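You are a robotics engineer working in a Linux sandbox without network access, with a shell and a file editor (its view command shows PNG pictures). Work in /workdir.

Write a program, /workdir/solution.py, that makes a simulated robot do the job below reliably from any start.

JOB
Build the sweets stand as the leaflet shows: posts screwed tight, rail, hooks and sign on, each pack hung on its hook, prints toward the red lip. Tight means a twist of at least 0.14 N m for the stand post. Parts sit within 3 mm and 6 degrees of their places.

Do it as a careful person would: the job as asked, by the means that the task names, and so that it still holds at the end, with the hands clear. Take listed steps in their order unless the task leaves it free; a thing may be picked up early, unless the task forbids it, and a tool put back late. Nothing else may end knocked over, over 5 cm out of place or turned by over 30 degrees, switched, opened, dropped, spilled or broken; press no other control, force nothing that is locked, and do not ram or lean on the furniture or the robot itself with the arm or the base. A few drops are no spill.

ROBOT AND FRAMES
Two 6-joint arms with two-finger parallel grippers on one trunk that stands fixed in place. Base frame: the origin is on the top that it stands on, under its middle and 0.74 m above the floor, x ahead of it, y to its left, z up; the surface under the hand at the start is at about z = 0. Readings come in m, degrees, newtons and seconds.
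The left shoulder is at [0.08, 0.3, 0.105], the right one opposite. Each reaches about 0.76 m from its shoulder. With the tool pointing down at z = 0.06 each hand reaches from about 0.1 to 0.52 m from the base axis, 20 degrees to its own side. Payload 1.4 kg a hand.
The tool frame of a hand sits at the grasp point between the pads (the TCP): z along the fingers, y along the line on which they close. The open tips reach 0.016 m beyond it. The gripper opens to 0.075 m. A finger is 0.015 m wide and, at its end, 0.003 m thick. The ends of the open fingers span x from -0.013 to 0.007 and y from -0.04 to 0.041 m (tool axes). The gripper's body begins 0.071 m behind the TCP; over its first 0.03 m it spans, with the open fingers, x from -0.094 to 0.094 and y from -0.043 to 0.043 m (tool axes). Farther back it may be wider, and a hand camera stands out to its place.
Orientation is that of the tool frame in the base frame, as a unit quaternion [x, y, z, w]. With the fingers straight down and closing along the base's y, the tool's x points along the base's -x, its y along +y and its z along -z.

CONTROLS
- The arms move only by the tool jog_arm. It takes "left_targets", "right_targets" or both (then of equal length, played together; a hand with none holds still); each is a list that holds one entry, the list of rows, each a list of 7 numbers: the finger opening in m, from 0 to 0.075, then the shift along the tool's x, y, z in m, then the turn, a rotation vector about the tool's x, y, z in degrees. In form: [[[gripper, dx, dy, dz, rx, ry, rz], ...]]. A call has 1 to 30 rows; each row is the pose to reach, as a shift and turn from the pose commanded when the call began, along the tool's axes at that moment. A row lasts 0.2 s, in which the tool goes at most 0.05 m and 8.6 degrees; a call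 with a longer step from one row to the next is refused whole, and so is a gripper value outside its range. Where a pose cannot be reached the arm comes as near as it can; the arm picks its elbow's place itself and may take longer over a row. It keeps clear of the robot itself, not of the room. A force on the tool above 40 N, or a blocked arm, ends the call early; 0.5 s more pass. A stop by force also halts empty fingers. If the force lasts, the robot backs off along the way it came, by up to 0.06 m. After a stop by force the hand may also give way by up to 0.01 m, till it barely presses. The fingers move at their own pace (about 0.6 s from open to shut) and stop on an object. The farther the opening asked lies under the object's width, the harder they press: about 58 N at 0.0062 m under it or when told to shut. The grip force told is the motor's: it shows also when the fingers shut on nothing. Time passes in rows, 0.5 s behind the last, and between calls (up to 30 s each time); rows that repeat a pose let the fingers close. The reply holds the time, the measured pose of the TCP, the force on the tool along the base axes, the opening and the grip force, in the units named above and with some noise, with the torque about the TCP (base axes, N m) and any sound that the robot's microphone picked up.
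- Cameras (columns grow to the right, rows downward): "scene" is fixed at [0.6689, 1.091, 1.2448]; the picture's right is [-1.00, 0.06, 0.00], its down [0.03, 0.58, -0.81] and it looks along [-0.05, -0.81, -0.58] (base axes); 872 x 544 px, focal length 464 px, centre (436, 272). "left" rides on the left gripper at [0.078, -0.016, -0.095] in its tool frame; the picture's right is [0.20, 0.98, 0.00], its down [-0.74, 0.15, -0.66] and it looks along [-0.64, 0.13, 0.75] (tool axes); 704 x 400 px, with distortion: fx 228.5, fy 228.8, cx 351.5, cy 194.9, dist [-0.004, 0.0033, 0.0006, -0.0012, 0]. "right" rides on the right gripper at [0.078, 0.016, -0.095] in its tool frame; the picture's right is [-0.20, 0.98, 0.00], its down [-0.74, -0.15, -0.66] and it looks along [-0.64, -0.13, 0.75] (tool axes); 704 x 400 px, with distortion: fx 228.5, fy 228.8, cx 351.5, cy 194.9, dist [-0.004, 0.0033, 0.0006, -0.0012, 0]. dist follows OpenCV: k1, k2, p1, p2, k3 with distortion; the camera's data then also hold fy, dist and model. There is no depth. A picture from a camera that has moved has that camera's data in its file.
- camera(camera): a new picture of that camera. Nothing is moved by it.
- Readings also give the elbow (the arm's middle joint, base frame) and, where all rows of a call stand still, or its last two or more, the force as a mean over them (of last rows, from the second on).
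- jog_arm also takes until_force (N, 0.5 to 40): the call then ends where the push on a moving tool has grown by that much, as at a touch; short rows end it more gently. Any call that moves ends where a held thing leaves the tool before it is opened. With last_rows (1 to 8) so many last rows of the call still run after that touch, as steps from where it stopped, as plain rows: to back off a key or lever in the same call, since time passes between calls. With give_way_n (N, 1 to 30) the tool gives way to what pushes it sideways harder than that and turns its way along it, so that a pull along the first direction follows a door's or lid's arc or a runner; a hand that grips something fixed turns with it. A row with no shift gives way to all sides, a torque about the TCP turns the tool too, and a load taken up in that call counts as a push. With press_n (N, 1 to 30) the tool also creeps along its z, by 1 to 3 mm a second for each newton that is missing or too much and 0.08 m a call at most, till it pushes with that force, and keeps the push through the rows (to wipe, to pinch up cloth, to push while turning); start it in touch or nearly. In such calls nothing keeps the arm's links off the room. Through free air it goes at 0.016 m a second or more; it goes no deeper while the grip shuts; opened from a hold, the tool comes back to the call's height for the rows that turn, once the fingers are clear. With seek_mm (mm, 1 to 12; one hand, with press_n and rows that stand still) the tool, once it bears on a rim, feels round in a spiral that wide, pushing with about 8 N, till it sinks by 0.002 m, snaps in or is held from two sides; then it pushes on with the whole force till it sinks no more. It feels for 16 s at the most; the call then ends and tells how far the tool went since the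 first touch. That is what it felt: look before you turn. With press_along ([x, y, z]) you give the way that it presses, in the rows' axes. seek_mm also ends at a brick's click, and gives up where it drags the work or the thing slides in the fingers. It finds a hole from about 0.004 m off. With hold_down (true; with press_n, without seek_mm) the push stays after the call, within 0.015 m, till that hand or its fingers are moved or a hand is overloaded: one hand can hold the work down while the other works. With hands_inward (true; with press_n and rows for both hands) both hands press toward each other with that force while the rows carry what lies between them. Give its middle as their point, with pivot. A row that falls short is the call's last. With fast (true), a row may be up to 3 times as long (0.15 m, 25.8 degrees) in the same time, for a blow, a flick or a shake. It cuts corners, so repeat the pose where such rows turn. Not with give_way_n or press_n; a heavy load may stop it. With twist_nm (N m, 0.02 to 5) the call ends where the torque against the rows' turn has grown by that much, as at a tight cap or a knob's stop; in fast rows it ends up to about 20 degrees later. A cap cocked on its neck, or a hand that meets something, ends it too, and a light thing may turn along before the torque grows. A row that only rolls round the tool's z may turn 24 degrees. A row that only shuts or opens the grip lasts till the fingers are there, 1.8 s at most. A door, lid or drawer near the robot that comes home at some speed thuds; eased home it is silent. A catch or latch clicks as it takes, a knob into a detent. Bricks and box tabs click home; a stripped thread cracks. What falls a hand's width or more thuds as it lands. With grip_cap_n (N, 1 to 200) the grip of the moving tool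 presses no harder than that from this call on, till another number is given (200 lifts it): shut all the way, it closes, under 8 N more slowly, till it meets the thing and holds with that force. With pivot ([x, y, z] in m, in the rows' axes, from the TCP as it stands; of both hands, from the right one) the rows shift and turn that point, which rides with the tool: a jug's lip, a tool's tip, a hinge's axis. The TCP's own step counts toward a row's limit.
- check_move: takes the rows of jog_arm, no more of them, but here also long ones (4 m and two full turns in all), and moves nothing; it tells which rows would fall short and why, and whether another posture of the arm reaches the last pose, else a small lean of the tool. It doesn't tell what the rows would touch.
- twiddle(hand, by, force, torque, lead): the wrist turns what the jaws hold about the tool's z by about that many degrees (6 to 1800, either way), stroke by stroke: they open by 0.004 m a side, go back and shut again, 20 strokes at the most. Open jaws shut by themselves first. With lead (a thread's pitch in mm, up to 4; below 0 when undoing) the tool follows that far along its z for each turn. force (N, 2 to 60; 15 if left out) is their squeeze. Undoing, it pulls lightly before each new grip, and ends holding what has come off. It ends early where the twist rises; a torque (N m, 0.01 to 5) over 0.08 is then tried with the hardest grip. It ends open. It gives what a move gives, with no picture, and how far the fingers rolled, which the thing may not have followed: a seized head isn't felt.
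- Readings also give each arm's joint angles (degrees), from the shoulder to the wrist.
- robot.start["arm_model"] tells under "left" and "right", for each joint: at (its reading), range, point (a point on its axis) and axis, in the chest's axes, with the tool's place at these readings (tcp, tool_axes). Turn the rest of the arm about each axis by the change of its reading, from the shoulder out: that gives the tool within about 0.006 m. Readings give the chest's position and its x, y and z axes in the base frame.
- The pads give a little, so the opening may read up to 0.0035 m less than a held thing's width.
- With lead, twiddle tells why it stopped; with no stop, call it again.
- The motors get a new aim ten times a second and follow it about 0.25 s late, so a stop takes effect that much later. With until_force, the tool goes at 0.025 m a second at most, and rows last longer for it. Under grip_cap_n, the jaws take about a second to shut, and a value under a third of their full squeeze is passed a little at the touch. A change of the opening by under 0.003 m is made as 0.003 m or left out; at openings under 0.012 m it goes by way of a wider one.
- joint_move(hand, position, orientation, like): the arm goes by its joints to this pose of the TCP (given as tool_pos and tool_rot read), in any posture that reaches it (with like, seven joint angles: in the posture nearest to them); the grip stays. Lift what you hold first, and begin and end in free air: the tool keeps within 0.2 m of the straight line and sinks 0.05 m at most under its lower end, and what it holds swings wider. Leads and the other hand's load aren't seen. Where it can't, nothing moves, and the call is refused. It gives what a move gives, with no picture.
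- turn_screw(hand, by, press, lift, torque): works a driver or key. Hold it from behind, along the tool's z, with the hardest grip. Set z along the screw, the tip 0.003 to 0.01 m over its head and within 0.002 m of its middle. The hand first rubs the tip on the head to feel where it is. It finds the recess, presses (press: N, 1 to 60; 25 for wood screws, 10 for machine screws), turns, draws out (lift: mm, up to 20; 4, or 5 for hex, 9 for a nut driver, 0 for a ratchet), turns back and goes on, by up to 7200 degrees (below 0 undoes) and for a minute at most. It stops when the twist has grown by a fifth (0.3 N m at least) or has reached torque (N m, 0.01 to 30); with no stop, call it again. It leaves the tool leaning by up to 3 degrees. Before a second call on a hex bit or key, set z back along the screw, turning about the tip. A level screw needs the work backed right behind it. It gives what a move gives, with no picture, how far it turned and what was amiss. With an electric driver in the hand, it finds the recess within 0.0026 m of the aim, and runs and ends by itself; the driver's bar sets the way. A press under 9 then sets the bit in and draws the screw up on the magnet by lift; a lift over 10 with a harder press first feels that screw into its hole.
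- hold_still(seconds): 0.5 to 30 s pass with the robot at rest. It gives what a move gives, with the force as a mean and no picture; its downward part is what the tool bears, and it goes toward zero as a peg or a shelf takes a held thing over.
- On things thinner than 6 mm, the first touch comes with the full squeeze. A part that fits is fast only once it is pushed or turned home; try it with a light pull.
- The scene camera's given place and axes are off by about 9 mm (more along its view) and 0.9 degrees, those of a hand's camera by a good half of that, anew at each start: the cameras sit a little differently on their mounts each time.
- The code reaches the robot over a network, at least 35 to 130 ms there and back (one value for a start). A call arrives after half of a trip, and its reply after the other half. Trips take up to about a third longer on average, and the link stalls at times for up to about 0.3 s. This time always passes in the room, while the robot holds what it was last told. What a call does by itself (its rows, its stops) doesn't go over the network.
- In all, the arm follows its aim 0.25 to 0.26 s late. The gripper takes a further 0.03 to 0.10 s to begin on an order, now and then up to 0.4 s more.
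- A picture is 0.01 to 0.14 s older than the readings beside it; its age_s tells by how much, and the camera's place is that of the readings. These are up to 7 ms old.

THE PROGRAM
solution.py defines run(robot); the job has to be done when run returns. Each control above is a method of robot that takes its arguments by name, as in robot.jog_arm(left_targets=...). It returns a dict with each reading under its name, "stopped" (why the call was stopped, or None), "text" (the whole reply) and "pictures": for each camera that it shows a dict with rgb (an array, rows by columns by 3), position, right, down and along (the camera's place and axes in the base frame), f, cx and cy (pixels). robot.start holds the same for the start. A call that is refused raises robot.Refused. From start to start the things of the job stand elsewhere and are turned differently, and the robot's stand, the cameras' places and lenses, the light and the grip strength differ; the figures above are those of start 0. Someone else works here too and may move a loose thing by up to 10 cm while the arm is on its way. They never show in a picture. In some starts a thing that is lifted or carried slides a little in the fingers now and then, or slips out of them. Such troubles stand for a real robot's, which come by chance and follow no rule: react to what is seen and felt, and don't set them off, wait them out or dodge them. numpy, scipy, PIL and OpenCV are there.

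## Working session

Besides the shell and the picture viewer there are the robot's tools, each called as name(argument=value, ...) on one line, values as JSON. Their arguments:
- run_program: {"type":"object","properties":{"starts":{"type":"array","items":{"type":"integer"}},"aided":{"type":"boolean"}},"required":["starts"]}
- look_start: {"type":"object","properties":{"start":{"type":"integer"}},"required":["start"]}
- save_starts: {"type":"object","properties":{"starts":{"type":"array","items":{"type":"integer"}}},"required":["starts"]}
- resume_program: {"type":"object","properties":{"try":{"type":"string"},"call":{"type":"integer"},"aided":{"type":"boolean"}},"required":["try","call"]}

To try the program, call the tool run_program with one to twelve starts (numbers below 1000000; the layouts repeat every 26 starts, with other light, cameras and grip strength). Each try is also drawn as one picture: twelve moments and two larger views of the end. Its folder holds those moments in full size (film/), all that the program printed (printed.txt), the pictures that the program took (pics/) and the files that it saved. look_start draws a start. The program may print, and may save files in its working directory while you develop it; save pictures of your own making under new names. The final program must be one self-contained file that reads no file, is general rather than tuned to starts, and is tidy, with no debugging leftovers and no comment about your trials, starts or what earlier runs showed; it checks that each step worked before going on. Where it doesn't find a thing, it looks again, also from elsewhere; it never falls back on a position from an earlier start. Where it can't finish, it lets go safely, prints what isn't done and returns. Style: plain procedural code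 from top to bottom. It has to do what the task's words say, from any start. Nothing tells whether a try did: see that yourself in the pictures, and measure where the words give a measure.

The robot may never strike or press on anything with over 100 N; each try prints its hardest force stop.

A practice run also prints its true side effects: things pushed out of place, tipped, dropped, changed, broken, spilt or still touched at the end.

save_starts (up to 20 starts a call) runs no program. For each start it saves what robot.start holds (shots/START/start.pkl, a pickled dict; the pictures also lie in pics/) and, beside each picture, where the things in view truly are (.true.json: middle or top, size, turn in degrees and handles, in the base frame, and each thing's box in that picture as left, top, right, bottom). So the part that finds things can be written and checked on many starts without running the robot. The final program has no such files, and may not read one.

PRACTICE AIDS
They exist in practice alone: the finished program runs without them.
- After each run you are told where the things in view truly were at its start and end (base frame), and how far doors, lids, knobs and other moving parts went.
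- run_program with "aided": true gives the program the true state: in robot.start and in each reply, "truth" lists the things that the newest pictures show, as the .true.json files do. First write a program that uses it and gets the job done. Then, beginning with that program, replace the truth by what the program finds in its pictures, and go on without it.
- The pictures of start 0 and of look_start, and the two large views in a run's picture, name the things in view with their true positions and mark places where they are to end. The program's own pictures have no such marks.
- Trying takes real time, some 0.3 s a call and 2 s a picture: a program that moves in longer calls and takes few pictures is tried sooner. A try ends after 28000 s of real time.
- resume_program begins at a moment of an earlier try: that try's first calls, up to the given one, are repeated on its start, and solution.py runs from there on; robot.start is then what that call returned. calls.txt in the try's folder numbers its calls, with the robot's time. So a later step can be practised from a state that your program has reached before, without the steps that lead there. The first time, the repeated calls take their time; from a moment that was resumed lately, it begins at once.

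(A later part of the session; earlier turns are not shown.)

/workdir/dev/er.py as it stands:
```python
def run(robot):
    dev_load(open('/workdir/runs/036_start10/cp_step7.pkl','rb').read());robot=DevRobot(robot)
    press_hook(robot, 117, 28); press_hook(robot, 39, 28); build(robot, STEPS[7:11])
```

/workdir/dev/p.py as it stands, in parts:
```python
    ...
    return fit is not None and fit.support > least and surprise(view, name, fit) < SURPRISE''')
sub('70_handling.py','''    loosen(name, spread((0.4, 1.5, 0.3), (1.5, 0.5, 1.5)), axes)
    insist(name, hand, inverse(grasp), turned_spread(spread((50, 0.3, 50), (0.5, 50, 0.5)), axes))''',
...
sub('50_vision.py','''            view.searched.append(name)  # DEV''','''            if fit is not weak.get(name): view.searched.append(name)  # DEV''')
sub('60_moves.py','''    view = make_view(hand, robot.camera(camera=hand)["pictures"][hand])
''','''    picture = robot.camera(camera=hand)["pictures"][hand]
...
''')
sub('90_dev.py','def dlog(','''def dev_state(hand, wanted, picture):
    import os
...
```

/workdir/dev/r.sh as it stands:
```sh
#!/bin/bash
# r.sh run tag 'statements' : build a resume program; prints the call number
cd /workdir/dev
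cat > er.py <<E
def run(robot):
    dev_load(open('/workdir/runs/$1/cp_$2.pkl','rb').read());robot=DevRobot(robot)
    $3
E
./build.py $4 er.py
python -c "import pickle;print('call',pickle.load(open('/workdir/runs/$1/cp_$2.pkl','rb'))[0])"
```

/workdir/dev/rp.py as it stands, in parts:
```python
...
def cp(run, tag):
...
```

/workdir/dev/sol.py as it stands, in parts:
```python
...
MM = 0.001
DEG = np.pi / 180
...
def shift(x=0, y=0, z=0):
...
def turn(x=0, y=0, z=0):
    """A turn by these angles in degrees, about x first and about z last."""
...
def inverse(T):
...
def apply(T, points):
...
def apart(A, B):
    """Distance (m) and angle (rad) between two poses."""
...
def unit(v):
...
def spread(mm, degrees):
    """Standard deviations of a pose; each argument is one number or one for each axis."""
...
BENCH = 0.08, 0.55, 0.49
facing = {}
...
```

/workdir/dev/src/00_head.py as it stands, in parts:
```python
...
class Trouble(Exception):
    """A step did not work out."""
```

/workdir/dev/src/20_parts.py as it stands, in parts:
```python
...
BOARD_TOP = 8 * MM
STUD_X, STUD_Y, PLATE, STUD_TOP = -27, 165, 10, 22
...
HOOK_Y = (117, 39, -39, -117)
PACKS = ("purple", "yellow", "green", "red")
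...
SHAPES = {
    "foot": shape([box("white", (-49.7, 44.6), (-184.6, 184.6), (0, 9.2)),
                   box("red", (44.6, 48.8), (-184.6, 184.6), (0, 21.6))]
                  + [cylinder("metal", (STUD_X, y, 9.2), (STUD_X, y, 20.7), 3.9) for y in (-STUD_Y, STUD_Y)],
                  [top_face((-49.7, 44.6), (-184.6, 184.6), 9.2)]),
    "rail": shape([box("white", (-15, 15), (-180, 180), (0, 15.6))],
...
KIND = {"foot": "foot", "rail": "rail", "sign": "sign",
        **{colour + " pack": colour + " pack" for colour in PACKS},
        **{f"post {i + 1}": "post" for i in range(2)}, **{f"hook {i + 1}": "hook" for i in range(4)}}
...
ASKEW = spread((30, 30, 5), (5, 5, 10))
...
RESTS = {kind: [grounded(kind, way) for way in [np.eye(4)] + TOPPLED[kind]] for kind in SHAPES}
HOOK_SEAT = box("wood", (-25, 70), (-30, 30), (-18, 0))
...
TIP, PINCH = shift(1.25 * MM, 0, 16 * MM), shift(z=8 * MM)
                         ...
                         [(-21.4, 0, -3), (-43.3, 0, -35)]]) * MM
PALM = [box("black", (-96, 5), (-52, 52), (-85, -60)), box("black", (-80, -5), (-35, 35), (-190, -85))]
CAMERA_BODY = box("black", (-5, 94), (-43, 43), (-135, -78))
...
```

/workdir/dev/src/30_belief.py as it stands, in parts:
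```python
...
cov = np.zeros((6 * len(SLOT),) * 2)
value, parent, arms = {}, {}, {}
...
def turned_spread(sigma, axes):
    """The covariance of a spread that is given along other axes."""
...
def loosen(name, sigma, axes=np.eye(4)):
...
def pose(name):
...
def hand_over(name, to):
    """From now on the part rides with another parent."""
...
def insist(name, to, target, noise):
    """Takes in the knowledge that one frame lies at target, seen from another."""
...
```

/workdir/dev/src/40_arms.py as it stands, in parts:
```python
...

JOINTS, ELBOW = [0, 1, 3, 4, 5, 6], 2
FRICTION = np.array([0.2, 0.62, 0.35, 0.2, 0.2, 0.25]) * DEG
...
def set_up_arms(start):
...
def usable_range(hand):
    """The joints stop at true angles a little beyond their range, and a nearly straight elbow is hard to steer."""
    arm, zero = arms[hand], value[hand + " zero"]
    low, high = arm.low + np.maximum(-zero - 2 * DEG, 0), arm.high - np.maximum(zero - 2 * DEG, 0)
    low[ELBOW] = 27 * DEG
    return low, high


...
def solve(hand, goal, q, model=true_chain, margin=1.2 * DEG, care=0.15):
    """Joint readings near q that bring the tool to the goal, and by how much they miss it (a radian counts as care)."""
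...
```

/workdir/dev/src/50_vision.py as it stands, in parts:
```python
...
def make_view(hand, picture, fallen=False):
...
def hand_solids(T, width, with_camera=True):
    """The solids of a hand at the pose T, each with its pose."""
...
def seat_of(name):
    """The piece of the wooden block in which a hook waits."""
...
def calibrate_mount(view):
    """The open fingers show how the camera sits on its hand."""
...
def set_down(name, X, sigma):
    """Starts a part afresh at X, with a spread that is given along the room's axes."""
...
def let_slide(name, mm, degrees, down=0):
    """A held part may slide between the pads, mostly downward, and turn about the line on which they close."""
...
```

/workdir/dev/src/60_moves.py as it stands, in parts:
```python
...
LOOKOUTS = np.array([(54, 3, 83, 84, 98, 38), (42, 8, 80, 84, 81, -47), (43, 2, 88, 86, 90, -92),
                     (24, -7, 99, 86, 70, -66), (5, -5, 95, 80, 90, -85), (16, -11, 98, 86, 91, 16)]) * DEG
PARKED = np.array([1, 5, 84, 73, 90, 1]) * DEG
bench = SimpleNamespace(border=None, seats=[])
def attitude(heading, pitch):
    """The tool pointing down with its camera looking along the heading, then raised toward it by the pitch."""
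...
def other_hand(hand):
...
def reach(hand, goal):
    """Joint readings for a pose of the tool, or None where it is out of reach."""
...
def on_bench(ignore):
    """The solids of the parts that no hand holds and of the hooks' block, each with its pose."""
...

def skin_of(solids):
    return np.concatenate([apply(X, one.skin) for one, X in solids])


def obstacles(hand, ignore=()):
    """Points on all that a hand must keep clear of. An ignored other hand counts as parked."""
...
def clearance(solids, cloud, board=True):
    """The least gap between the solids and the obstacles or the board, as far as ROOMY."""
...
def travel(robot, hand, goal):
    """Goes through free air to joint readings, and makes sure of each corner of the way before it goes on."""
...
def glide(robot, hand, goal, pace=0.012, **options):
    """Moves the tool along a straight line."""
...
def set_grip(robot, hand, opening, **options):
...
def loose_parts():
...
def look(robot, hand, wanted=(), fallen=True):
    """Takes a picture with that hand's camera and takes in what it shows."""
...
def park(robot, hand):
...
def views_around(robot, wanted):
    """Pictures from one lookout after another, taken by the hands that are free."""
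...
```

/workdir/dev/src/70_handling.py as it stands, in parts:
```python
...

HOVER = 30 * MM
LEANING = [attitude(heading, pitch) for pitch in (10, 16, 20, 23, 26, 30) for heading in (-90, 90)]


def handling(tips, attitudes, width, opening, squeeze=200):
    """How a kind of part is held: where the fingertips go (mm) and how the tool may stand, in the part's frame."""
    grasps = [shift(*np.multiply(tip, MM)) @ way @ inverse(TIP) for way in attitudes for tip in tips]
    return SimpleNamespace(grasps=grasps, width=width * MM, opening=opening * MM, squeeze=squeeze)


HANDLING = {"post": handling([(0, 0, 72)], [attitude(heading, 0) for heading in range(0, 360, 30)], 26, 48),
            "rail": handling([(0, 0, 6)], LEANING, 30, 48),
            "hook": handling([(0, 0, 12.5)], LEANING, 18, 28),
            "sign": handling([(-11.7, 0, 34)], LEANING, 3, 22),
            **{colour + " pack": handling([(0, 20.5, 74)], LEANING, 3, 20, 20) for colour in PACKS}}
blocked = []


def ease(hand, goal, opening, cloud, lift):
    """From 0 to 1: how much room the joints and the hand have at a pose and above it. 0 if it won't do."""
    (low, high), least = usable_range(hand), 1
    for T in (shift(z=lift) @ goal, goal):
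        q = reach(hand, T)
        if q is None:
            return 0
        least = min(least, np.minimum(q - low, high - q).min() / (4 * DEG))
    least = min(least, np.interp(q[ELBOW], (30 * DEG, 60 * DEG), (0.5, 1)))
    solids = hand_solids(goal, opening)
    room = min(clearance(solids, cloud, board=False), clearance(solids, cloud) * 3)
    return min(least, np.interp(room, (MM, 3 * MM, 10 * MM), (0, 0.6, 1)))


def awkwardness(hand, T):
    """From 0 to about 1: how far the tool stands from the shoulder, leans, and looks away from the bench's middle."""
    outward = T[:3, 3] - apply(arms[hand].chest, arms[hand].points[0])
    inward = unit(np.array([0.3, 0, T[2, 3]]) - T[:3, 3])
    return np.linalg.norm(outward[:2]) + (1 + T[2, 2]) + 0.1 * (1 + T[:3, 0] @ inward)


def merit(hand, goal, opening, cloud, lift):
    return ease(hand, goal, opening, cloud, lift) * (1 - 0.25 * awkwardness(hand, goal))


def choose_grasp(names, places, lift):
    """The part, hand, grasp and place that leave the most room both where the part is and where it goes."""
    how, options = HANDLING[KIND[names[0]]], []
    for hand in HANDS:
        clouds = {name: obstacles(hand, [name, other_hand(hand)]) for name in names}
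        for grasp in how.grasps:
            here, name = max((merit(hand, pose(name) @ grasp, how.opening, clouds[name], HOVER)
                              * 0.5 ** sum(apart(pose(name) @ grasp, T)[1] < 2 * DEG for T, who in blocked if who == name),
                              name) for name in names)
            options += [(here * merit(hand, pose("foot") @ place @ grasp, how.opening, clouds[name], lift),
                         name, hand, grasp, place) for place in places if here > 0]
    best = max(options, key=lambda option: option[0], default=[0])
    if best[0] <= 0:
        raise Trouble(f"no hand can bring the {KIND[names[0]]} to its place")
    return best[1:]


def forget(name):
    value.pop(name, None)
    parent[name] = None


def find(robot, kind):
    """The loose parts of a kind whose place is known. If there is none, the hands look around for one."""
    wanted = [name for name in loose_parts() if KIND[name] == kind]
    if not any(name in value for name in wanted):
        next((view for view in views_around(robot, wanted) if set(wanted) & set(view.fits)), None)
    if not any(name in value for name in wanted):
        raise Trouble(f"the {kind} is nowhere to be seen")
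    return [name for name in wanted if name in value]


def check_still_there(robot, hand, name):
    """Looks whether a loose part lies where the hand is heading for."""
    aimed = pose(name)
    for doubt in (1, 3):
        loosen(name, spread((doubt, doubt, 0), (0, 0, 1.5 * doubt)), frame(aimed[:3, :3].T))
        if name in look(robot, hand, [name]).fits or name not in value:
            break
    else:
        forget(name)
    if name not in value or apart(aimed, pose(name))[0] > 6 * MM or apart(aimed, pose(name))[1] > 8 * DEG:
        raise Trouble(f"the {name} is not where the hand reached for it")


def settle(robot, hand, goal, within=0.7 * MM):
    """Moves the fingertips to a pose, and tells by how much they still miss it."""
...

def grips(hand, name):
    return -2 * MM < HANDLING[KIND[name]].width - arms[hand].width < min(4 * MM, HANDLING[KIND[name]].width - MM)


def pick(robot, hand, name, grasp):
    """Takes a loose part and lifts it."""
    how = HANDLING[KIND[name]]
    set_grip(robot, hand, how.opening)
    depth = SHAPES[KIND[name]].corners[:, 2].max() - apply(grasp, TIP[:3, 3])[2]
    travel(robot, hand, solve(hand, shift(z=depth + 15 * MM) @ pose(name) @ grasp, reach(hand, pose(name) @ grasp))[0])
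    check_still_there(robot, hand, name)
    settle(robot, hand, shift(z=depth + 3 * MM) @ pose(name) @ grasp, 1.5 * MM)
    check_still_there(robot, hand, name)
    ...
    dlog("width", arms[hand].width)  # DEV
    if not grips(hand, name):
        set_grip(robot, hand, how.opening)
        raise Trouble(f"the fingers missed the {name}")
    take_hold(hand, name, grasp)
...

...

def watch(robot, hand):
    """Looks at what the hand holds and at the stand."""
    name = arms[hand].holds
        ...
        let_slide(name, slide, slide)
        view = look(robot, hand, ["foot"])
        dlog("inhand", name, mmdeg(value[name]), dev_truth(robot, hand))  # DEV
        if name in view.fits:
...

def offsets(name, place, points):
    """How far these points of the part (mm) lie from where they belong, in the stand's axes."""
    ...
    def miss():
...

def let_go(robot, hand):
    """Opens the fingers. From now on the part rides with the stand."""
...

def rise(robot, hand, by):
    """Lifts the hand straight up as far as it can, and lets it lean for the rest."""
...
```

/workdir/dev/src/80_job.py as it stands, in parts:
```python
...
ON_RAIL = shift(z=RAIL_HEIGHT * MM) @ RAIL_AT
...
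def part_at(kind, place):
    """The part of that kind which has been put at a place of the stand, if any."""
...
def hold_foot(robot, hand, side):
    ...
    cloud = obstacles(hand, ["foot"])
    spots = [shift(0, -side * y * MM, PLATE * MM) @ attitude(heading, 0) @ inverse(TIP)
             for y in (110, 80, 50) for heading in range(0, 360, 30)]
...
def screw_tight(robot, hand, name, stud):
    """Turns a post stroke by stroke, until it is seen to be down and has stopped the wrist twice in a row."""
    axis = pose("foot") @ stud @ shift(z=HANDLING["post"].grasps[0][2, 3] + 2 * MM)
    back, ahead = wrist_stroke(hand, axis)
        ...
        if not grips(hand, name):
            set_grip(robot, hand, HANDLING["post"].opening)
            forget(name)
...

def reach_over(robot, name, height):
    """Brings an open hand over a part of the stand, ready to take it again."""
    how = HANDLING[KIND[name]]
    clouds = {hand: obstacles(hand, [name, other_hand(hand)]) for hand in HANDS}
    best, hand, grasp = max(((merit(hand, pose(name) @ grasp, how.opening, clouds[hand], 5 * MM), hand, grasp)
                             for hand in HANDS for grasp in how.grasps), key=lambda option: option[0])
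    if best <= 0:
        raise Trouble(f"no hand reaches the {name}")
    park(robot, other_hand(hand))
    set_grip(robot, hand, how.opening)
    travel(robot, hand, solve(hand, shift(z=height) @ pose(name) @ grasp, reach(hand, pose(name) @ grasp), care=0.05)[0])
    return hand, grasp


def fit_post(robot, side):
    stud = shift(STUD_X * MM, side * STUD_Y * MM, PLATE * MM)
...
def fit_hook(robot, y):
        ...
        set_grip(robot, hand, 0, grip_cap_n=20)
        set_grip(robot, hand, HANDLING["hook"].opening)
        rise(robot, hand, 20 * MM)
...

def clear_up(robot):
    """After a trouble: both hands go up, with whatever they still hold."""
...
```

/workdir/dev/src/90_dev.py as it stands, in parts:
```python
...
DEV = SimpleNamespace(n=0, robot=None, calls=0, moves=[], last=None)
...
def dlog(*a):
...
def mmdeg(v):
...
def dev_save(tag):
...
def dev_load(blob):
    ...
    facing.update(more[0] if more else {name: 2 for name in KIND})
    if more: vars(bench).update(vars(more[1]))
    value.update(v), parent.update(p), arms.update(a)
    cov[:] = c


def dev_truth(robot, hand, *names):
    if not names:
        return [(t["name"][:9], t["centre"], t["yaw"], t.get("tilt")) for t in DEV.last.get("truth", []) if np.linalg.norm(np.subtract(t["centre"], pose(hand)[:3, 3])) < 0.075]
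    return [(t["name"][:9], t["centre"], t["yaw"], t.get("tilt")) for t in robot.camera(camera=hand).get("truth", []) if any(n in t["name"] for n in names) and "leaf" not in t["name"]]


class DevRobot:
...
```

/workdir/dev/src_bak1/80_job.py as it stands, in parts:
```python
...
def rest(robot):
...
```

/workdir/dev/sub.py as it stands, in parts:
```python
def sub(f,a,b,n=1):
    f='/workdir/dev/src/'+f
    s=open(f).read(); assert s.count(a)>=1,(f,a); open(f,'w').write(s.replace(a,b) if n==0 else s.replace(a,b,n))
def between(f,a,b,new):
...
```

```bash
cd /workdir/dev; cat > /tmp/e2.py <<'E'
import sys; sys.path.insert(0,'/workdir/dev')
from sub import *
sub('20_parts.py','(-190, -85))]','(-275, -85))]')
sub('40_arms.py','JOINTS, ELBOW = [0, 1, 3, 4, 5, 6], 2','JOINTS, SHOULDER, ELBOW = [0, 1, 3, 4, 5, 6], 1, 2')
sub('40_arms.py','''    """The joints stop at true angles a little beyond their range, and a nearly straight elbow is hard to steer."""''',
'''    """The joints' true stops. A nearly straight elbow is hard to steer, and what is behind the robot is not seen."""''')
sub('40_arms.py','    low[ELBOW] = 27 * DEG\n','    low[ELBOW], low[SHOULDER] = 27 * DEG, -48 * DEG\n')
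between('70_handling.py','HOVER = ','def awkwardness','''HOVER = 30 * MM
PLUMB = [attitude(heading, 0) for heading in range(0, 360, 30)]
LEANING = [attitude(heading, pitch) for pitch in (10, 16, 20, 23, 26, 30) for heading in (-90, 90)]
SLANTING = [attitude(heading, pitch) for pitch in (-110, -90, -70, -50, 0, 50, 60, 70, 90, 110) for heading in (0, 180)]


def grasps(tip, attitudes, width, opening, squeeze=200, depths=(0,)):
    """Ways to hold a part, in its frame and in mm. The fingertips go to the tip, and beyond it by a depth."""
    return [SimpleNamespace(pose=shift(*np.multiply(tip, MM)) @ way @ shift(z=depth * MM) @ inverse(TIP),
                            width=width * MM, opening=opening * MM, squeeze=squeeze, worth=0.8 ** rank)
            for way in attitudes for rank, depth in enumerate(depths)]


# The grasps with which a part is fitted, and those with which it is only turned round or stood up.
FITTING = {"post": grasps((0, 0, 72), PLUMB, 26, 48), "rail": grasps((0, 0, 6), LEANING, 30, 48),
           "hook": grasps((0, 0, 12.5), LEANING, 18, 28), "sign": grasps((-11.7, 0, 34), LEANING, 3, 22),
           **{colour + " pack": grasps((0, 20.5, 74), LEANING, 3, 20, 20) for colour in PACKS}}
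TURNING = {"post": grasps((0, 0, 64), SLANTING, 26, 48, depths=(5, 0)),
           **{colour + " pack": grasps((0, 0, 48), SLANTING, 50, 70, 10, (3, -5))
              + grasps((0, 0, 45), [turn(z=90) @ way for way in SLANTING], 20, 40, 10) for colour in PACKS}}
blocked = []


def ease(hand, goal, opening, cloud, lift):
    """From 0 to 1: how much room the hand and the joints have at a pose and above it. 0 if it won't do."""
    solids, (low, high) = hand_solids(goal, opening), usable_range(hand)
    room = clearance(solids, cloud[:0]) * 3
    least = np.interp(min(room, clearance(solids, cloud, board=False)) if room > MM else 0, (MM, 3 * MM, 10 * MM), (0, 0.6, 1))
    for T in (shift(z=lift) @ goal, goal):
        q = reach(hand, T) if least > 0 else None
        if q is None:
            return 0
        least = min(least, np.minimum(q - low, high - q).min() / (4 * DEG))
    return min(least, np.interp(q[ELBOW], (30 * DEG, 60 * DEG), (0.5, 1)))


''')
between('70_handling.py','def awkwardness','def forget','''def awkwardness(hand, T):
    """From 0 to about 1: how far the tool stands from the shoulder, leans, and looks away from the bench's middle."""
    outward = T[:3, 3] - apply(arms[hand].chest, arms[hand].points[0])
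    inward = unit(np.array([0.3, 0, T[2, 3]]) - T[:3, 3])
    return np.linalg.norm(outward[:2]) + (1 + T[2, 2]) + 0.1 * (1 + T[:3, 0] @ inward)


def merit(hand, X, grasp, cloud, lift=HOVER):
    """From 0 to 1: how well a hand can hold a part that lies at X. Grasps that were blocked there count less."""
    goal = X @ grasp.pose
    failures = sum(np.less(apart(goal, T), (0.02, 2 * DEG)).all() for T in blocked)
    return ease(hand, goal, grasp.opening, cloud, lift) * (1 - 0.25 * awkwardness(hand, goal)) * grasp.worth * 0.5 ** failures


def choose_grasp(names, places, lift):
    """The part, hand, grasp and place that leave the most room both where the part is and where it goes, if any."""
    options = []
    for hand in HANDS:
        clouds = {name: obstacles(hand, [name, other_hand(hand)]) for name in names}
        for grasp in FITTING[KIND[names[0]]]:
            here, name = max((merit(hand, pose(name), grasp, clouds[name]), name) for name in names)
            options += [(here * merit(hand, pose("foot") @ place, grasp, clouds[name], lift), name, hand, grasp, place)
                        for place in places if here > 0]
    best = max(options, key=lambda option: option[0], default=[0])
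    return best[1:] if best[0] > 0 else None


def stops_for(name):
    """Poses in which a part may be put down on free spots of the board: upright, or lying as it does now."""
    rests, things = RESTS[KIND[name]], KDTree(skin_of(on_bench([name]))[:, :2])
    nearest = np.argmax([rest[2, :3] @ pose(name)[2, :3] for rest in rests])
    spots = np.mgrid[-BENCH[2]:BENCH[2]:0.01, BENCH[0]:BENCH[1]:0.01].reshape(2, -1).T[:, ::-1]
    spots, stops = spots[beyond_border(spots) < 0], []
    for way in [turn(z=yaw) @ rests[i] for i in {0, nearest} for yaw in range(0, 360, 30)]:
        for strip in np.array_split(spots, 6):
            covered = strip[:, None] + apply(way, SHAPES[KIND[name]].solids[0].skin[::7])[:, :2]
            room = things.query(covered)[0].min(1) * (beyond_border(covered).max(1) < 5 * MM)
            if room.max() > 15 * MM:
                stops.append(shift(*strip[room.argmax()], BOARD_TOP) @ way)
    return stops


def choose_stop(name, places, lift):
    """The hand, grasp and stop for the first of the fewest moves after which a part can be brought to its place."""
    kind, stops = KIND[name], [pose(name)] + stops_for(name)
    clouds = {hand: obstacles(hand, [name, other_hand(hand)]) for hand in HANDS}
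    holds = [(hand, grasp) for grasp in FITTING[kind] + TURNING.get(kind, []) for hand in HANDS]
    table = np.array([[merit(hand, stop, grasp, clouds[hand]) for hand, grasp in holds] for stop in stops])
    onward = np.zeros(len(holds))
    for i, (hand, grasp) in enumerate(holds[:2 * len(FITTING[kind])]):
        onward[i] = max(merit(hand, pose("foot") @ place, grasp, clouds[hand], lift) for place in places)
    for _ in range(3):
        moves = table[1:] * (table[1:] * onward).max(1, keepdims=True)
        onward = np.maximum(onward, 0.5 * moves.max(0, initial=0))
    moves *= table[0]
    if not moves.any():
        return None
    stop, hold = np.unravel_index(moves.argmax(), moves.shape)
    dlog("STOP", moves.max(), table[0, hold], table[1 + stop, hold], holds[hold][0], mmdeg(holds[hold][1].pose), mmdeg(stops[1 + stop]))  # DEV
    return *holds[hold], stops[1 + stop]


''')
sub('60_moves.py','''def skin_of(''','''def beyond_border(points):
    """How far points (x, y) lie outside the stretch of the board on which the parts were laid out."""
    return (points @ bench.border[:, :2].T + bench.border[:, 2]).max(-1)


def skin_of(''')
between('70_handling.py','def find(','def check_still_there','''def find(robot, kind):
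    """The loose parts of a kind. The hands look around while one is lost, or it is not clear which way a pack faces."""
    wanted = [name for name in loose_parts() if KIND[name] == kind]

    def clear():
        return all(name in value and (not kind.endswith("pack") or facing[name] > 0.5) for name in wanted)

    if not clear():
        sightings = 0
        for view in views_around(robot, loose_parts()):
            sightings += any(name in view.fits for name in wanted)
            if sightings >= 3 and clear():
                break
    if not any(name in value for name in wanted):
        raise Trouble(f"the {kind} is nowhere to be seen")
    return [name for name in wanted if name in value]


''')
between('70_handling.py','def grips(','def offsets(','''def grips(hand):
    """Whether the fingers stand as far apart as the hand's grasp has it."""
    arm = arms[hand]
    return -2 * MM < arm.grasp.width - arm.width < min(4 * MM, arm.grasp.width - MM)


def open_for(robot, hand, grasp):
    arms[hand].grasp = grasp
    set_grip(robot, hand, grasp.opening)


def hover(robot, hand, goal, height):
    """Travels to that height over a pose of the tool. The tool leans where it must."""
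    seed = reach(hand, goal)
    travel(robot, hand, solve(hand, shift(z=height) @ goal, LOOKOUTS[1] if seed is None else seed)[0])


def pick(robot, name, hand, grasp):
    """Takes a loose part and lifts it."""
    park(robot, other_hand(hand))
    open_for(robot, hand, grasp)
    top = apply(pose(name), SHAPES[KIND[name]].corners)[:, 2].max()
    depth = top - apply(pose(name) @ grasp.pose, TIP[:3, 3])[2]
    hover(robot, hand, pose(name) @ grasp.pose, depth + 15 * MM)
    check_still_there(robot, hand, name)
    settle(robot, hand, shift(z=depth + 3 * MM) @ pose(name) @ grasp.pose, 1.5 * MM)
    check_still_there(robot, hand, name)
    glide(robot, hand, shift(z=3 * MM) @ pose(name) @ grasp.pose)
    check_still_there(robot, hand, name)
    if settle(robot, hand, pose(name) @ grasp.pose) > 2.5 * MM:
        blocked.append(pose(name) @ grasp.pose)
        raise Trouble(f"the {hand} hand did not get down to the {name}")
    dlog("grasp off", mmdeg(inverse(pose(name) @ grasp.pose) @ pose(hand)))  # DEV
    set_grip(robot, hand, 0, grip_cap_n=grasp.squeeze)
    dlog("width", arms[hand].width)  # DEV
    if not grips(hand):
        set_grip(robot, hand, grasp.opening)
        raise Trouble(f"the fingers missed the {name}")
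    take_hold(hand, name)
    rise(robot, hand, HOVER)


def take_hold(hand, name):
    """The pads centre the part between them and turn it flat to them."""
    bench.seats += [(one, pose(name)) for one in seat_of(name)]
    hand_over(name, hand)
    arms[hand].holds, grasp = name, arms[hand].grasp.pose
    loosen(name, spread((0.4, 1.5, 0.3), (1.5, 0.5, 3)), grasp @ PINCH)
    insist(name, hand, inverse(grasp), turned_spread(spread((50, 0.4, 50), (0.7, 50, 1.5)), grasp @ PINCH))


def check_grip(hand):
    name = arms[hand].holds
    if name and not grips(hand):
        arms[hand].holds = None
        forget(name)
        raise Trouble(f"the {name} has slipped out of the fingers")


def watch(robot, hand):
    """Looks at what the hand holds and at what lies around it."""
    name = arms[hand].holds
    check_grip(hand)
    for slide in (0.3, 8):
        let_slide(name, slide, slide)
        view = look(robot, hand, ["foot"])
        dlog("inhand", name, mmdeg(value[name]), dev_truth(robot, hand))  # DEV
        if name in view.fits:
            return view
    raise Trouble(f"the {name} is not in the hand as it should be")


def watch_stand(robot, hand):
    """Looks at the held part over the stand. If the stand is not there, the other hand looks around for it."""
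    for doubt in (4, 12):
        view = watch(robot, hand)
        if any("foot" in (name, parent[name]) for name in view.fits):
            return view
        loosen("foot", spread((doubt, doubt, 0), (0, 0, doubt / 4)))
    park(robot, hand)
    any("foot" in view.fits for view in views_around(robot, loose_parts()))
    raise Trouble("the stand is not where the hand went")


def tool_for(name, place):
    """Where the tool has to be for the part that it holds to lie at a place of the stand."""
    return pose("foot") @ place @ inverse(value[name])


def put_down(robot, hand, stop=None):
    """Sets what the hand holds down on the board, at the given stop or else at the handiest one."""
    name = arms[hand].holds
    if stop is None:
        cloud = obstacles(hand)
        held = SimpleNamespace(pose=inverse(value[name]), opening=arms[hand].grasp.opening, worth=1)
        worth, stop = max(((merit(hand, stop, held, cloud), stop) for stop in stops_for(name)),
                          key=lambda option: option[0], default=(0, None))
        if worth == 0:
            raise Trouble(f"there is no room to put the {name} down")
    hover(robot, hand, stop @ inverse(value[name]), HOVER)
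    for height in (12, 5):
        let_slide(name, 0.5, 1)
        look(robot, hand)
        settle(robot, hand, shift(z=height * MM) @ stop @ inverse(value[name]), 2 * MM)
        check_grip(hand)
    glide(robot, hand, shift(z=-MM) @ stop @ inverse(value[name]), pace=0.003, free=False)
    dlog("PUT", mmdeg(inverse(stop) @ pose(name)), arms[hand].force)  # DEV
    let_go(robot, hand, None)
    top = apply(pose(name), SHAPES[KIND[name]].corners)[:, 2].max()
    rise(robot, hand, top + 15 * MM - apply(pose(hand), TIP[:3, 3])[2])
    look(robot, hand, [name])


def take(robot, kind, places, lift):
    """Takes a part so that it can be brought to one of the places. If need be, it is first stood up or turned round."""
    for _ in range(5):
        names = find(robot, kind)
        if choice := choose_grasp(names, places, lift):
            name, hand, grasp, place = choice
            dlog("FETCH", name, hand, mmdeg(grasp.pose), "pitch %.0f" % (np.arccos(-grasp.pose[2, 2]) / DEG))  # DEV
            pick(robot, name, hand, grasp)
            return hand, [place]
        move = choose_stop(names[0], places, lift) if kind != "hook" else None
        if move is None:
            break
        hand, grasp, stop = move
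        pick(robot, names[0], hand, grasp)
        watch(robot, hand)
        put_down(robot, hand, stop)
    forget(names[0])
    raise Trouble(f"no hand can bring the {kind} to its place")


def fetch(robot, kind, places, lift):
    """Takes a part of a kind, unless a hand has one, and carries it over the best of its places."""
    hand = next((hand for hand in HANDS if arms[hand].holds), None)
    if hand is None:
        hand, places = take(robot, kind, places, lift)
    name = arms[hand].holds
    watch(robot, hand)
    place = min(places, key=lambda place: solve(hand, tool_for(name, place), LOOKOUTS[1])[1])
    hover(robot, hand, tool_for(name, place), lift)
    watch_stand(robot, hand)
    return name, hand, place


''')
sub('70_handling.py','''        watch(robot, hand)
        if miss() < 1.2 * allowed:''','''        watch_stand(robot, hand)
        if miss() < 1.2 * allowed:''')
between('70_handling.py','def let_go(','def rise(','''def let_go(robot, hand, onto="foot"):
    """Opens the fingers. From now on the part rides with what it was put on."""
    arm = arms[hand]
    name, arm.holds = arm.holds, None
    hand_over(name, onto)
    loosen(name, spread(1.5, 1.5))
    set_grip(robot, hand, arm.grasp.opening)


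''')
between('80_job.py','''    spots = [shift(0, -side''','''    look(robot, hand, ["foot"])
    glide''','''    presses = [press for y in (110, 80, 50) for press in grasps((0, -side * y, PLATE), PLUMB, 0, 0)]
    merits = [merit(hand, pose("foot"), press, cloud)
              * clearance(hand_solids(pose("foot") @ shift(z=HOVER) @ press.pose, 0), cloud) for press in presses]
    if max(merits) <= 0:
        raise Trouble("there is no room to hold the foot down")
    spot = presses[np.argmax(merits)].pose
    set_grip(robot, hand, 0, grip_cap_n=200)
    hover(robot, hand, pose("foot") @ spot, HOVER)
''')
sub('80_job.py','''shift(z=HANDLING["post"].grasps[0][2, 3] + 2 * MM)''','''shift(z=arms[hand].grasp.pose[2, 3] + 2 * MM)''')
sub('80_job.py','''        if not grips(hand, name):
            set_grip(robot, hand, HANDLING["post"].opening)''','''        if not grips(hand):
            set_grip(robot, hand, arms[hand].grasp.opening)''')
sub('80_job.py','''        set_grip(robot, hand, HANDLING["post"].opening)''','''        set_grip(robot, hand, arms[hand].grasp.opening)''')
between('80_job.py','def reach_over(','def fit_post(','''def reach_over(robot, name, height):
    """Brings an open hand over a part of the stand, ready to take it again."""
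    clouds = {hand: obstacles(hand, [name, other_hand(hand)]) for hand in HANDS}
    best, hand, grasp = max(((merit(hand, pose(name), grasp, clouds[hand], 5 * MM), hand, grasp)
                             for hand in HANDS for grasp in FITTING[KIND[name]]), key=lambda option: option[0])
    if best <= 0:
        raise Trouble(f"no hand reaches the {name}")
    park(robot, other_hand(hand))
    open_for(robot, hand, grasp)
    goal = pose(name) @ grasp.pose
    travel(robot, hand, solve(hand, shift(z=height) @ goal, reach(hand, goal), care=0.05)[0])
    return hand, grasp.pose


''')
sub('80_job.py','''HANDLING["hook"].opening''','''arms[hand].grasp.opening''')
between('80_job.py','def clear_up(',None,'''def clear_up(robot, take_anew):
    """After a trouble both hands go up. A part that is to be taken anew, or was only being turned, is put down."""
    for hand, arm in arms.items():
        if arm.holds and not grips(hand):
            forget(arm.holds)
            arm.holds = None
        if np.abs(arm.q - PARKED).max() > 5 * DEG:
            rise(robot, hand, HOVER)
    for hand, arm in arms.items():
        if arm.holds and KIND[arm.holds] != "hook":
            if take_anew or not any(arm.grasp is grasp for grasp in FITTING[KIND[arm.holds]]):
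                put_down(robot, hand)


def attempt(robot, step, *arguments, tries=7):
    for failures in range(tries):
        try:
            if failures:
                clear_up(robot, take_anew=failures % 2 == 0)
            step(robot, *arguments)
            return True
        except (Trouble, robot.Refused) as trouble:
            print("Trouble:", trouble)
            dlog("TROUBLE", trouble, dev_truth(robot, "left", ""), dev_truth(robot, "right", ""))  # DEV
            dev_save(f"trouble{DEV.calls}")  # DEV
    return False


def withdraw(robot):
    clear_up(robot, take_anew=True)
    for hand in HANDS:
        if arms[hand].holds:
            put_down(robot, hand)
        park(robot, hand)


STEPS = [("finding the parts", survey),
         ("the left post", fit_post, 1), ("the right post", fit_post, -1), ("the rail", fit_rail),
         *[(f"the hook at {y} mm", fit_hook, y) for y in HOOK_Y[::-1]], ("the sign", fit_sign),
         *[(f"the {colour} pack", hang_pack, colour + " pack", y) for colour, y in zip(PACKS, HOOK_Y)]]


def build(robot, steps):
    for done, (_, *step) in enumerate(steps):
        dev_save(f"step{len(STEPS) - len(steps) + done}")  # DEV
        if not attempt(robot, *step):
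            print("Not done:", ", ".join(label for label, *_ in steps[done:]))
            break
    if not attempt(robot, withdraw, tries=3):
        print("Not done: taking the hands away")


def run(robot):
    robot = DevRobot(robot)  # DEV
    set_up_arms(robot.start)
    for hand in HANDS:
        calibrate_mount(make_view(hand, robot.start["pictures"][hand]))
    build(robot, STEPS)
''')
sub('90_dev.py','''    if more: vars(bench).update(vars(more[1]))
    value.update(v), parent.update(p), arms.update(a)
    cov[:] = c
''','''    value.update(v), parent.update(p), arms.update(a)
    cov[:] = c
    if more: vars(bench).update(vars(more[1]))
    else:
        bench.border = ConvexHull([(.157, .225), (.157, -.292), (.26, -.394), (.365, -.394), (.412, -.2), (.412, .135), (.39, .295), (.24, .295)]).equations
        bench.seats = [(HOOK_SEAT, shift(x, y, .026)) for x in (.25, .3) for y in (.211, .266)]
    for arm in arms.values():
        old = getattr(arm, "grasp", None)
        arm.grasp = next((g for g in FITTING[KIND[arm.holds]] if old is None or np.allclose(g.pose, old.pose)), old) if arm.holds else old
''')
E
python /tmp/e2.py; ./build.py; cat > t7.py <<'E'
from rp import *
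import time
cp('040_start26','trouble430')
print({n:(mmdeg(pose(n))) for n in KIND if n in value and parent[n] is None})
n='purple pack'
set_down(n, shift(.416,-.287,BOARD_TOP)@turn(z=-27)@RESTS[n][1], ASKEW)
t=time.time(); S=stops_for(n); print(len(S), time.time()-t)
print(sorted({tuple(np.round(apply(s,np.array([0,0,.033]))[:2],2)) for s in S}))
hook = part_at("hook", shift(y=117 * MM) @ ON_RAIL)
place=shift(*apply(value[hook],np.array([.083,0,.02]))-(0,0,.083))
sol.dlog=print
t=time.time(); print(choose_stop(n,[place],0)); print(time.time()-t)
E
python t7.py
```

```text
1857 lines
{'foot': '(227.3 -28.9 8.0 -0.0 0.0 0.2)', 'yellow pack': '(273.8 -363.9 8.0 -0.0 -0.0 2.3)', 'green pack': '(358.8 -363.5 8.1 -0.0 0.0 -2.7)', 'red pack': '(273.4 -273.8 8.0 -0.0 -0.0 -175.7)'}
132 6.2949302196502686
[(np.float64(0.18), np.float64(0.19)), (np.float64(0.18), np.float64(0.2)), (np.float64(0.18), np.float64(0.21)), (np.float64(0.18), np.float64(0.22)), (np.float64(0.19), np.float64(-0.3)), (np.float64(0.36), np.float64(-0.26)), (np.float64(0.37), np.float64(-0.26)), (np.float64(0.37), np.float64(-0.22)), (np.float64(0.37), np.float64(-0.15)), (np.float64(0.37), np.float64(-0.05)), (np.float64(0.37), np.float64(0.06)), (np.float64(0.37), np.float64(0.08)), (np.float64(0.37), np.float64(0.09)), (np.float64(0.38), np.float64(-0.26)), (np.float64(0.38), np.float64(-0.15)), (np.float64(0.38), np.float64(-0.05)), (np.float64(0.38), np.float64(0.06)), (np.float64(0.38), np.float64(0.08)), (np.float64(0.39), np.float64(-0.15)), (np.float64(0.39), np.float64(-0.05)), (np.float64(0.39), np.float64(0.05)), (np.float64(0.39), np.float64(0.06)), (np.float64(0.39), np.float64(0.07)), (np.float64(0.39), np.float64(0.08)), (np.float64(0.4), np.float64(-0.15)), (np.float64(0.4), np.float64(-0.05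)), (np.float64(0.4), np.float64(0.04)), (np.float64(0.4), np.float64(0.07))]
STOP 0.202611288888521 0.8629671717565126 0.8693274244392961 right (-13.0 0.0 49.2 0.0 90.0 0.0) (353.5 -78.6 18.0 -46.7 80.9 46.7)
('right', namespace(pose=array([[ 0.  ,  0.  ,  1.  , -0.01],
       [ 0.  ,  1.  ,  0.  ,  0.  ],
       [-1.  ,  0.  ,  0.  ,  0.05],
       [ 0.  ,  0.  ,  0.  ,  1.  ]]), width=0.05, opening=0.07, squeeze=10, worth=1.0), array([[ 0.  , -0.87,  0.5 ,  0.35],
       [ 0.  ,  0.5 ,  0.87, -0.08],
       [-1.  ,  0.  ,  0.  ,  0.02],
       [ 0.  ,  0.  ,  0.  ,  1.  ]]))
96.57329273223877
```

```bash
cd /workdir/dev; ./r.sh 040_start26 trouble430 'facing.update({n:0 for n in KIND}); clear_up(robot, False); build(robot, STEPS[9:])'; grep -n "trouble430" -B6 ../runs/040_start26/log.txt | cut -c1-250
```

```text
1862 lines
call 430
312-[425] jog_arm {'grip_cap_n': 20} None {'time': 663.8}
313-[425] width 0.0025
314-[427] o95 r fot:0.87/2 ral:1.00/0 sin:0.94/1 pur:0.89/1 red:0.62/1 po1:1.00/1 po2:1.00/0 ho1:0.74/1 ho2:0.68/1 ho3:0.78/1 ho4:1.00/0 |
315-[427] inhand purple pack (51.7 0.6 72.8 113.6 -112.1 -25.7) [('plum cand', [0.353, -0.279, 0.085], 85.0, 0)]
316-[428] jog_arm {} stopped in row 6 (right hand): the held thing left the tool; the commanded pose is now the measured one {'time': 670.0, 'heard': 'thud', 'stopped in row 6 (right hand)': 'the held thing left the tool; the commanded pose is now th
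317-[430] TROUBLE the purple pack has slipped out of the fingers [('hook rail', [0.198, -0.035, 0.122], 90.0, 0), ('header si', [0.197, -0.035, 0.159], 90.0, 0), ('display h', [0.226, 0.082, 0.132], 90.0, 0), ('haw flake', [0.27, -0.279, 0.056], 94.0
318:[430] CHECKPOINT trouble430
```

resume_program(try="040_start26", call=430, aided=true)

```text
start 26: the program ran to its end; ended at 970 s after 176 calls; force stops 0; side effects: none; picture: runs/041_start26/film.png
truly, at the start (base frame, m): hook rail middle [0.325, -0.034, 0.016], turned 89.0 degrees; header sign middle [0.4, -0.034, 0.037], turned 91.0 degrees; display hook middle [0.362, 0.211, 0.028], turned 90.0 degrees; haw flakes pack middle [0.27, -0.279, 0.056], turned 94.0 degrees; display hook middle [0.362, 0.266, 0.028], turned 90.0 degrees; mint drops pack middle [0.355, -0.369, 0.056], turned 87.0 degrees; ginger candy pack middle [0.27, -0.369, 0.056], turned 92.0 degrees; plum candy pack middle [0.355, -0.279, 0.056], turned 85.0 degrees; stand post middle [0.17, -0.279, 0.072], turned 91.0 degrees; stand post middle [0.17, 0.211, 0.072], turned 90.0 degrees; hook block middle [0.293, 0.238, 0.017], turned 90.0 degrees; spice box middle [0.355, 0.517, 0.035], turned 87.0 degrees; sesame paste jar middle [0.235, 0.52, 0.033], turned 94.0 degrees; sweets stand board middle [0.285, -0.034, 0.004], turned 90.0 degrees; stand foot middle [0.225, -0.034, 0.019], turned 90.0 degrees; tea box middle [0.365, 0.62, 0.038], turned 96.0 degrees
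truly, at the end (base frame, m): hook rail middle [0.198, -0.035, 0.122], turned 90.0 degrees; header sign middle [0.197, -0.035, 0.159], turned 90.0 degrees; haw flakes pack middle [0.27, -0.279, 0.056], turned 94.0 degrees; mint drops pack middle [0.355, -0.369, 0.056], turned 87.0 degrees; ginger candy pack middle [0.27, -0.369, 0.056], turned 92.0 degrees; display hook middle [0.225, -0.153, 0.132], turned 88.0 degrees; plum candy pack middle [0.176, 0.204, 0.056], turned 90.0 degrees; stand post middle [0.198, -0.2, 0.082], turned 86.0 degrees; stand post middle [0.198, 0.13, 0.082], turned 93.0 degrees; hook block middle [0.292, 0.238, 0.017], turned 90.0 degrees; spice box middle [0.355, 0.517, 0.035], turned 87.0 degrees; sesame paste jar middle [0.235, 0.52, 0.033], turned 94.0 degrees; tea box middle [0.365, 0.62, 0.038], turned 96.0 degrees; sweets stand board middle [0.285, -0.034, 0.004], turned 90.0 degrees; stand foot middle [0.224, -0.035, 0.019], turned 90.0 degrees; chilli paste jar middle [0.245, 0.62, 0.037], turned 86.0 degrees
Trouble: the left hand was held up on its way
Trouble: the left hand was held up on its way
Trouble: the left hand was held up on its way
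Trouble: the left hand was held up on its way
Trouble: the left hand was held up on its way
Trouble: the left hand was held up on its way
Trouble: the left hand was held up on its way
Not done: the purple pack, the yellow pack, the green pack, the red pack
Trouble: the left hand was held up on its way
Trouble: the left hand was held up on its way
Trouble: the left hand was held up on its way
Not done: taking the hands away
```

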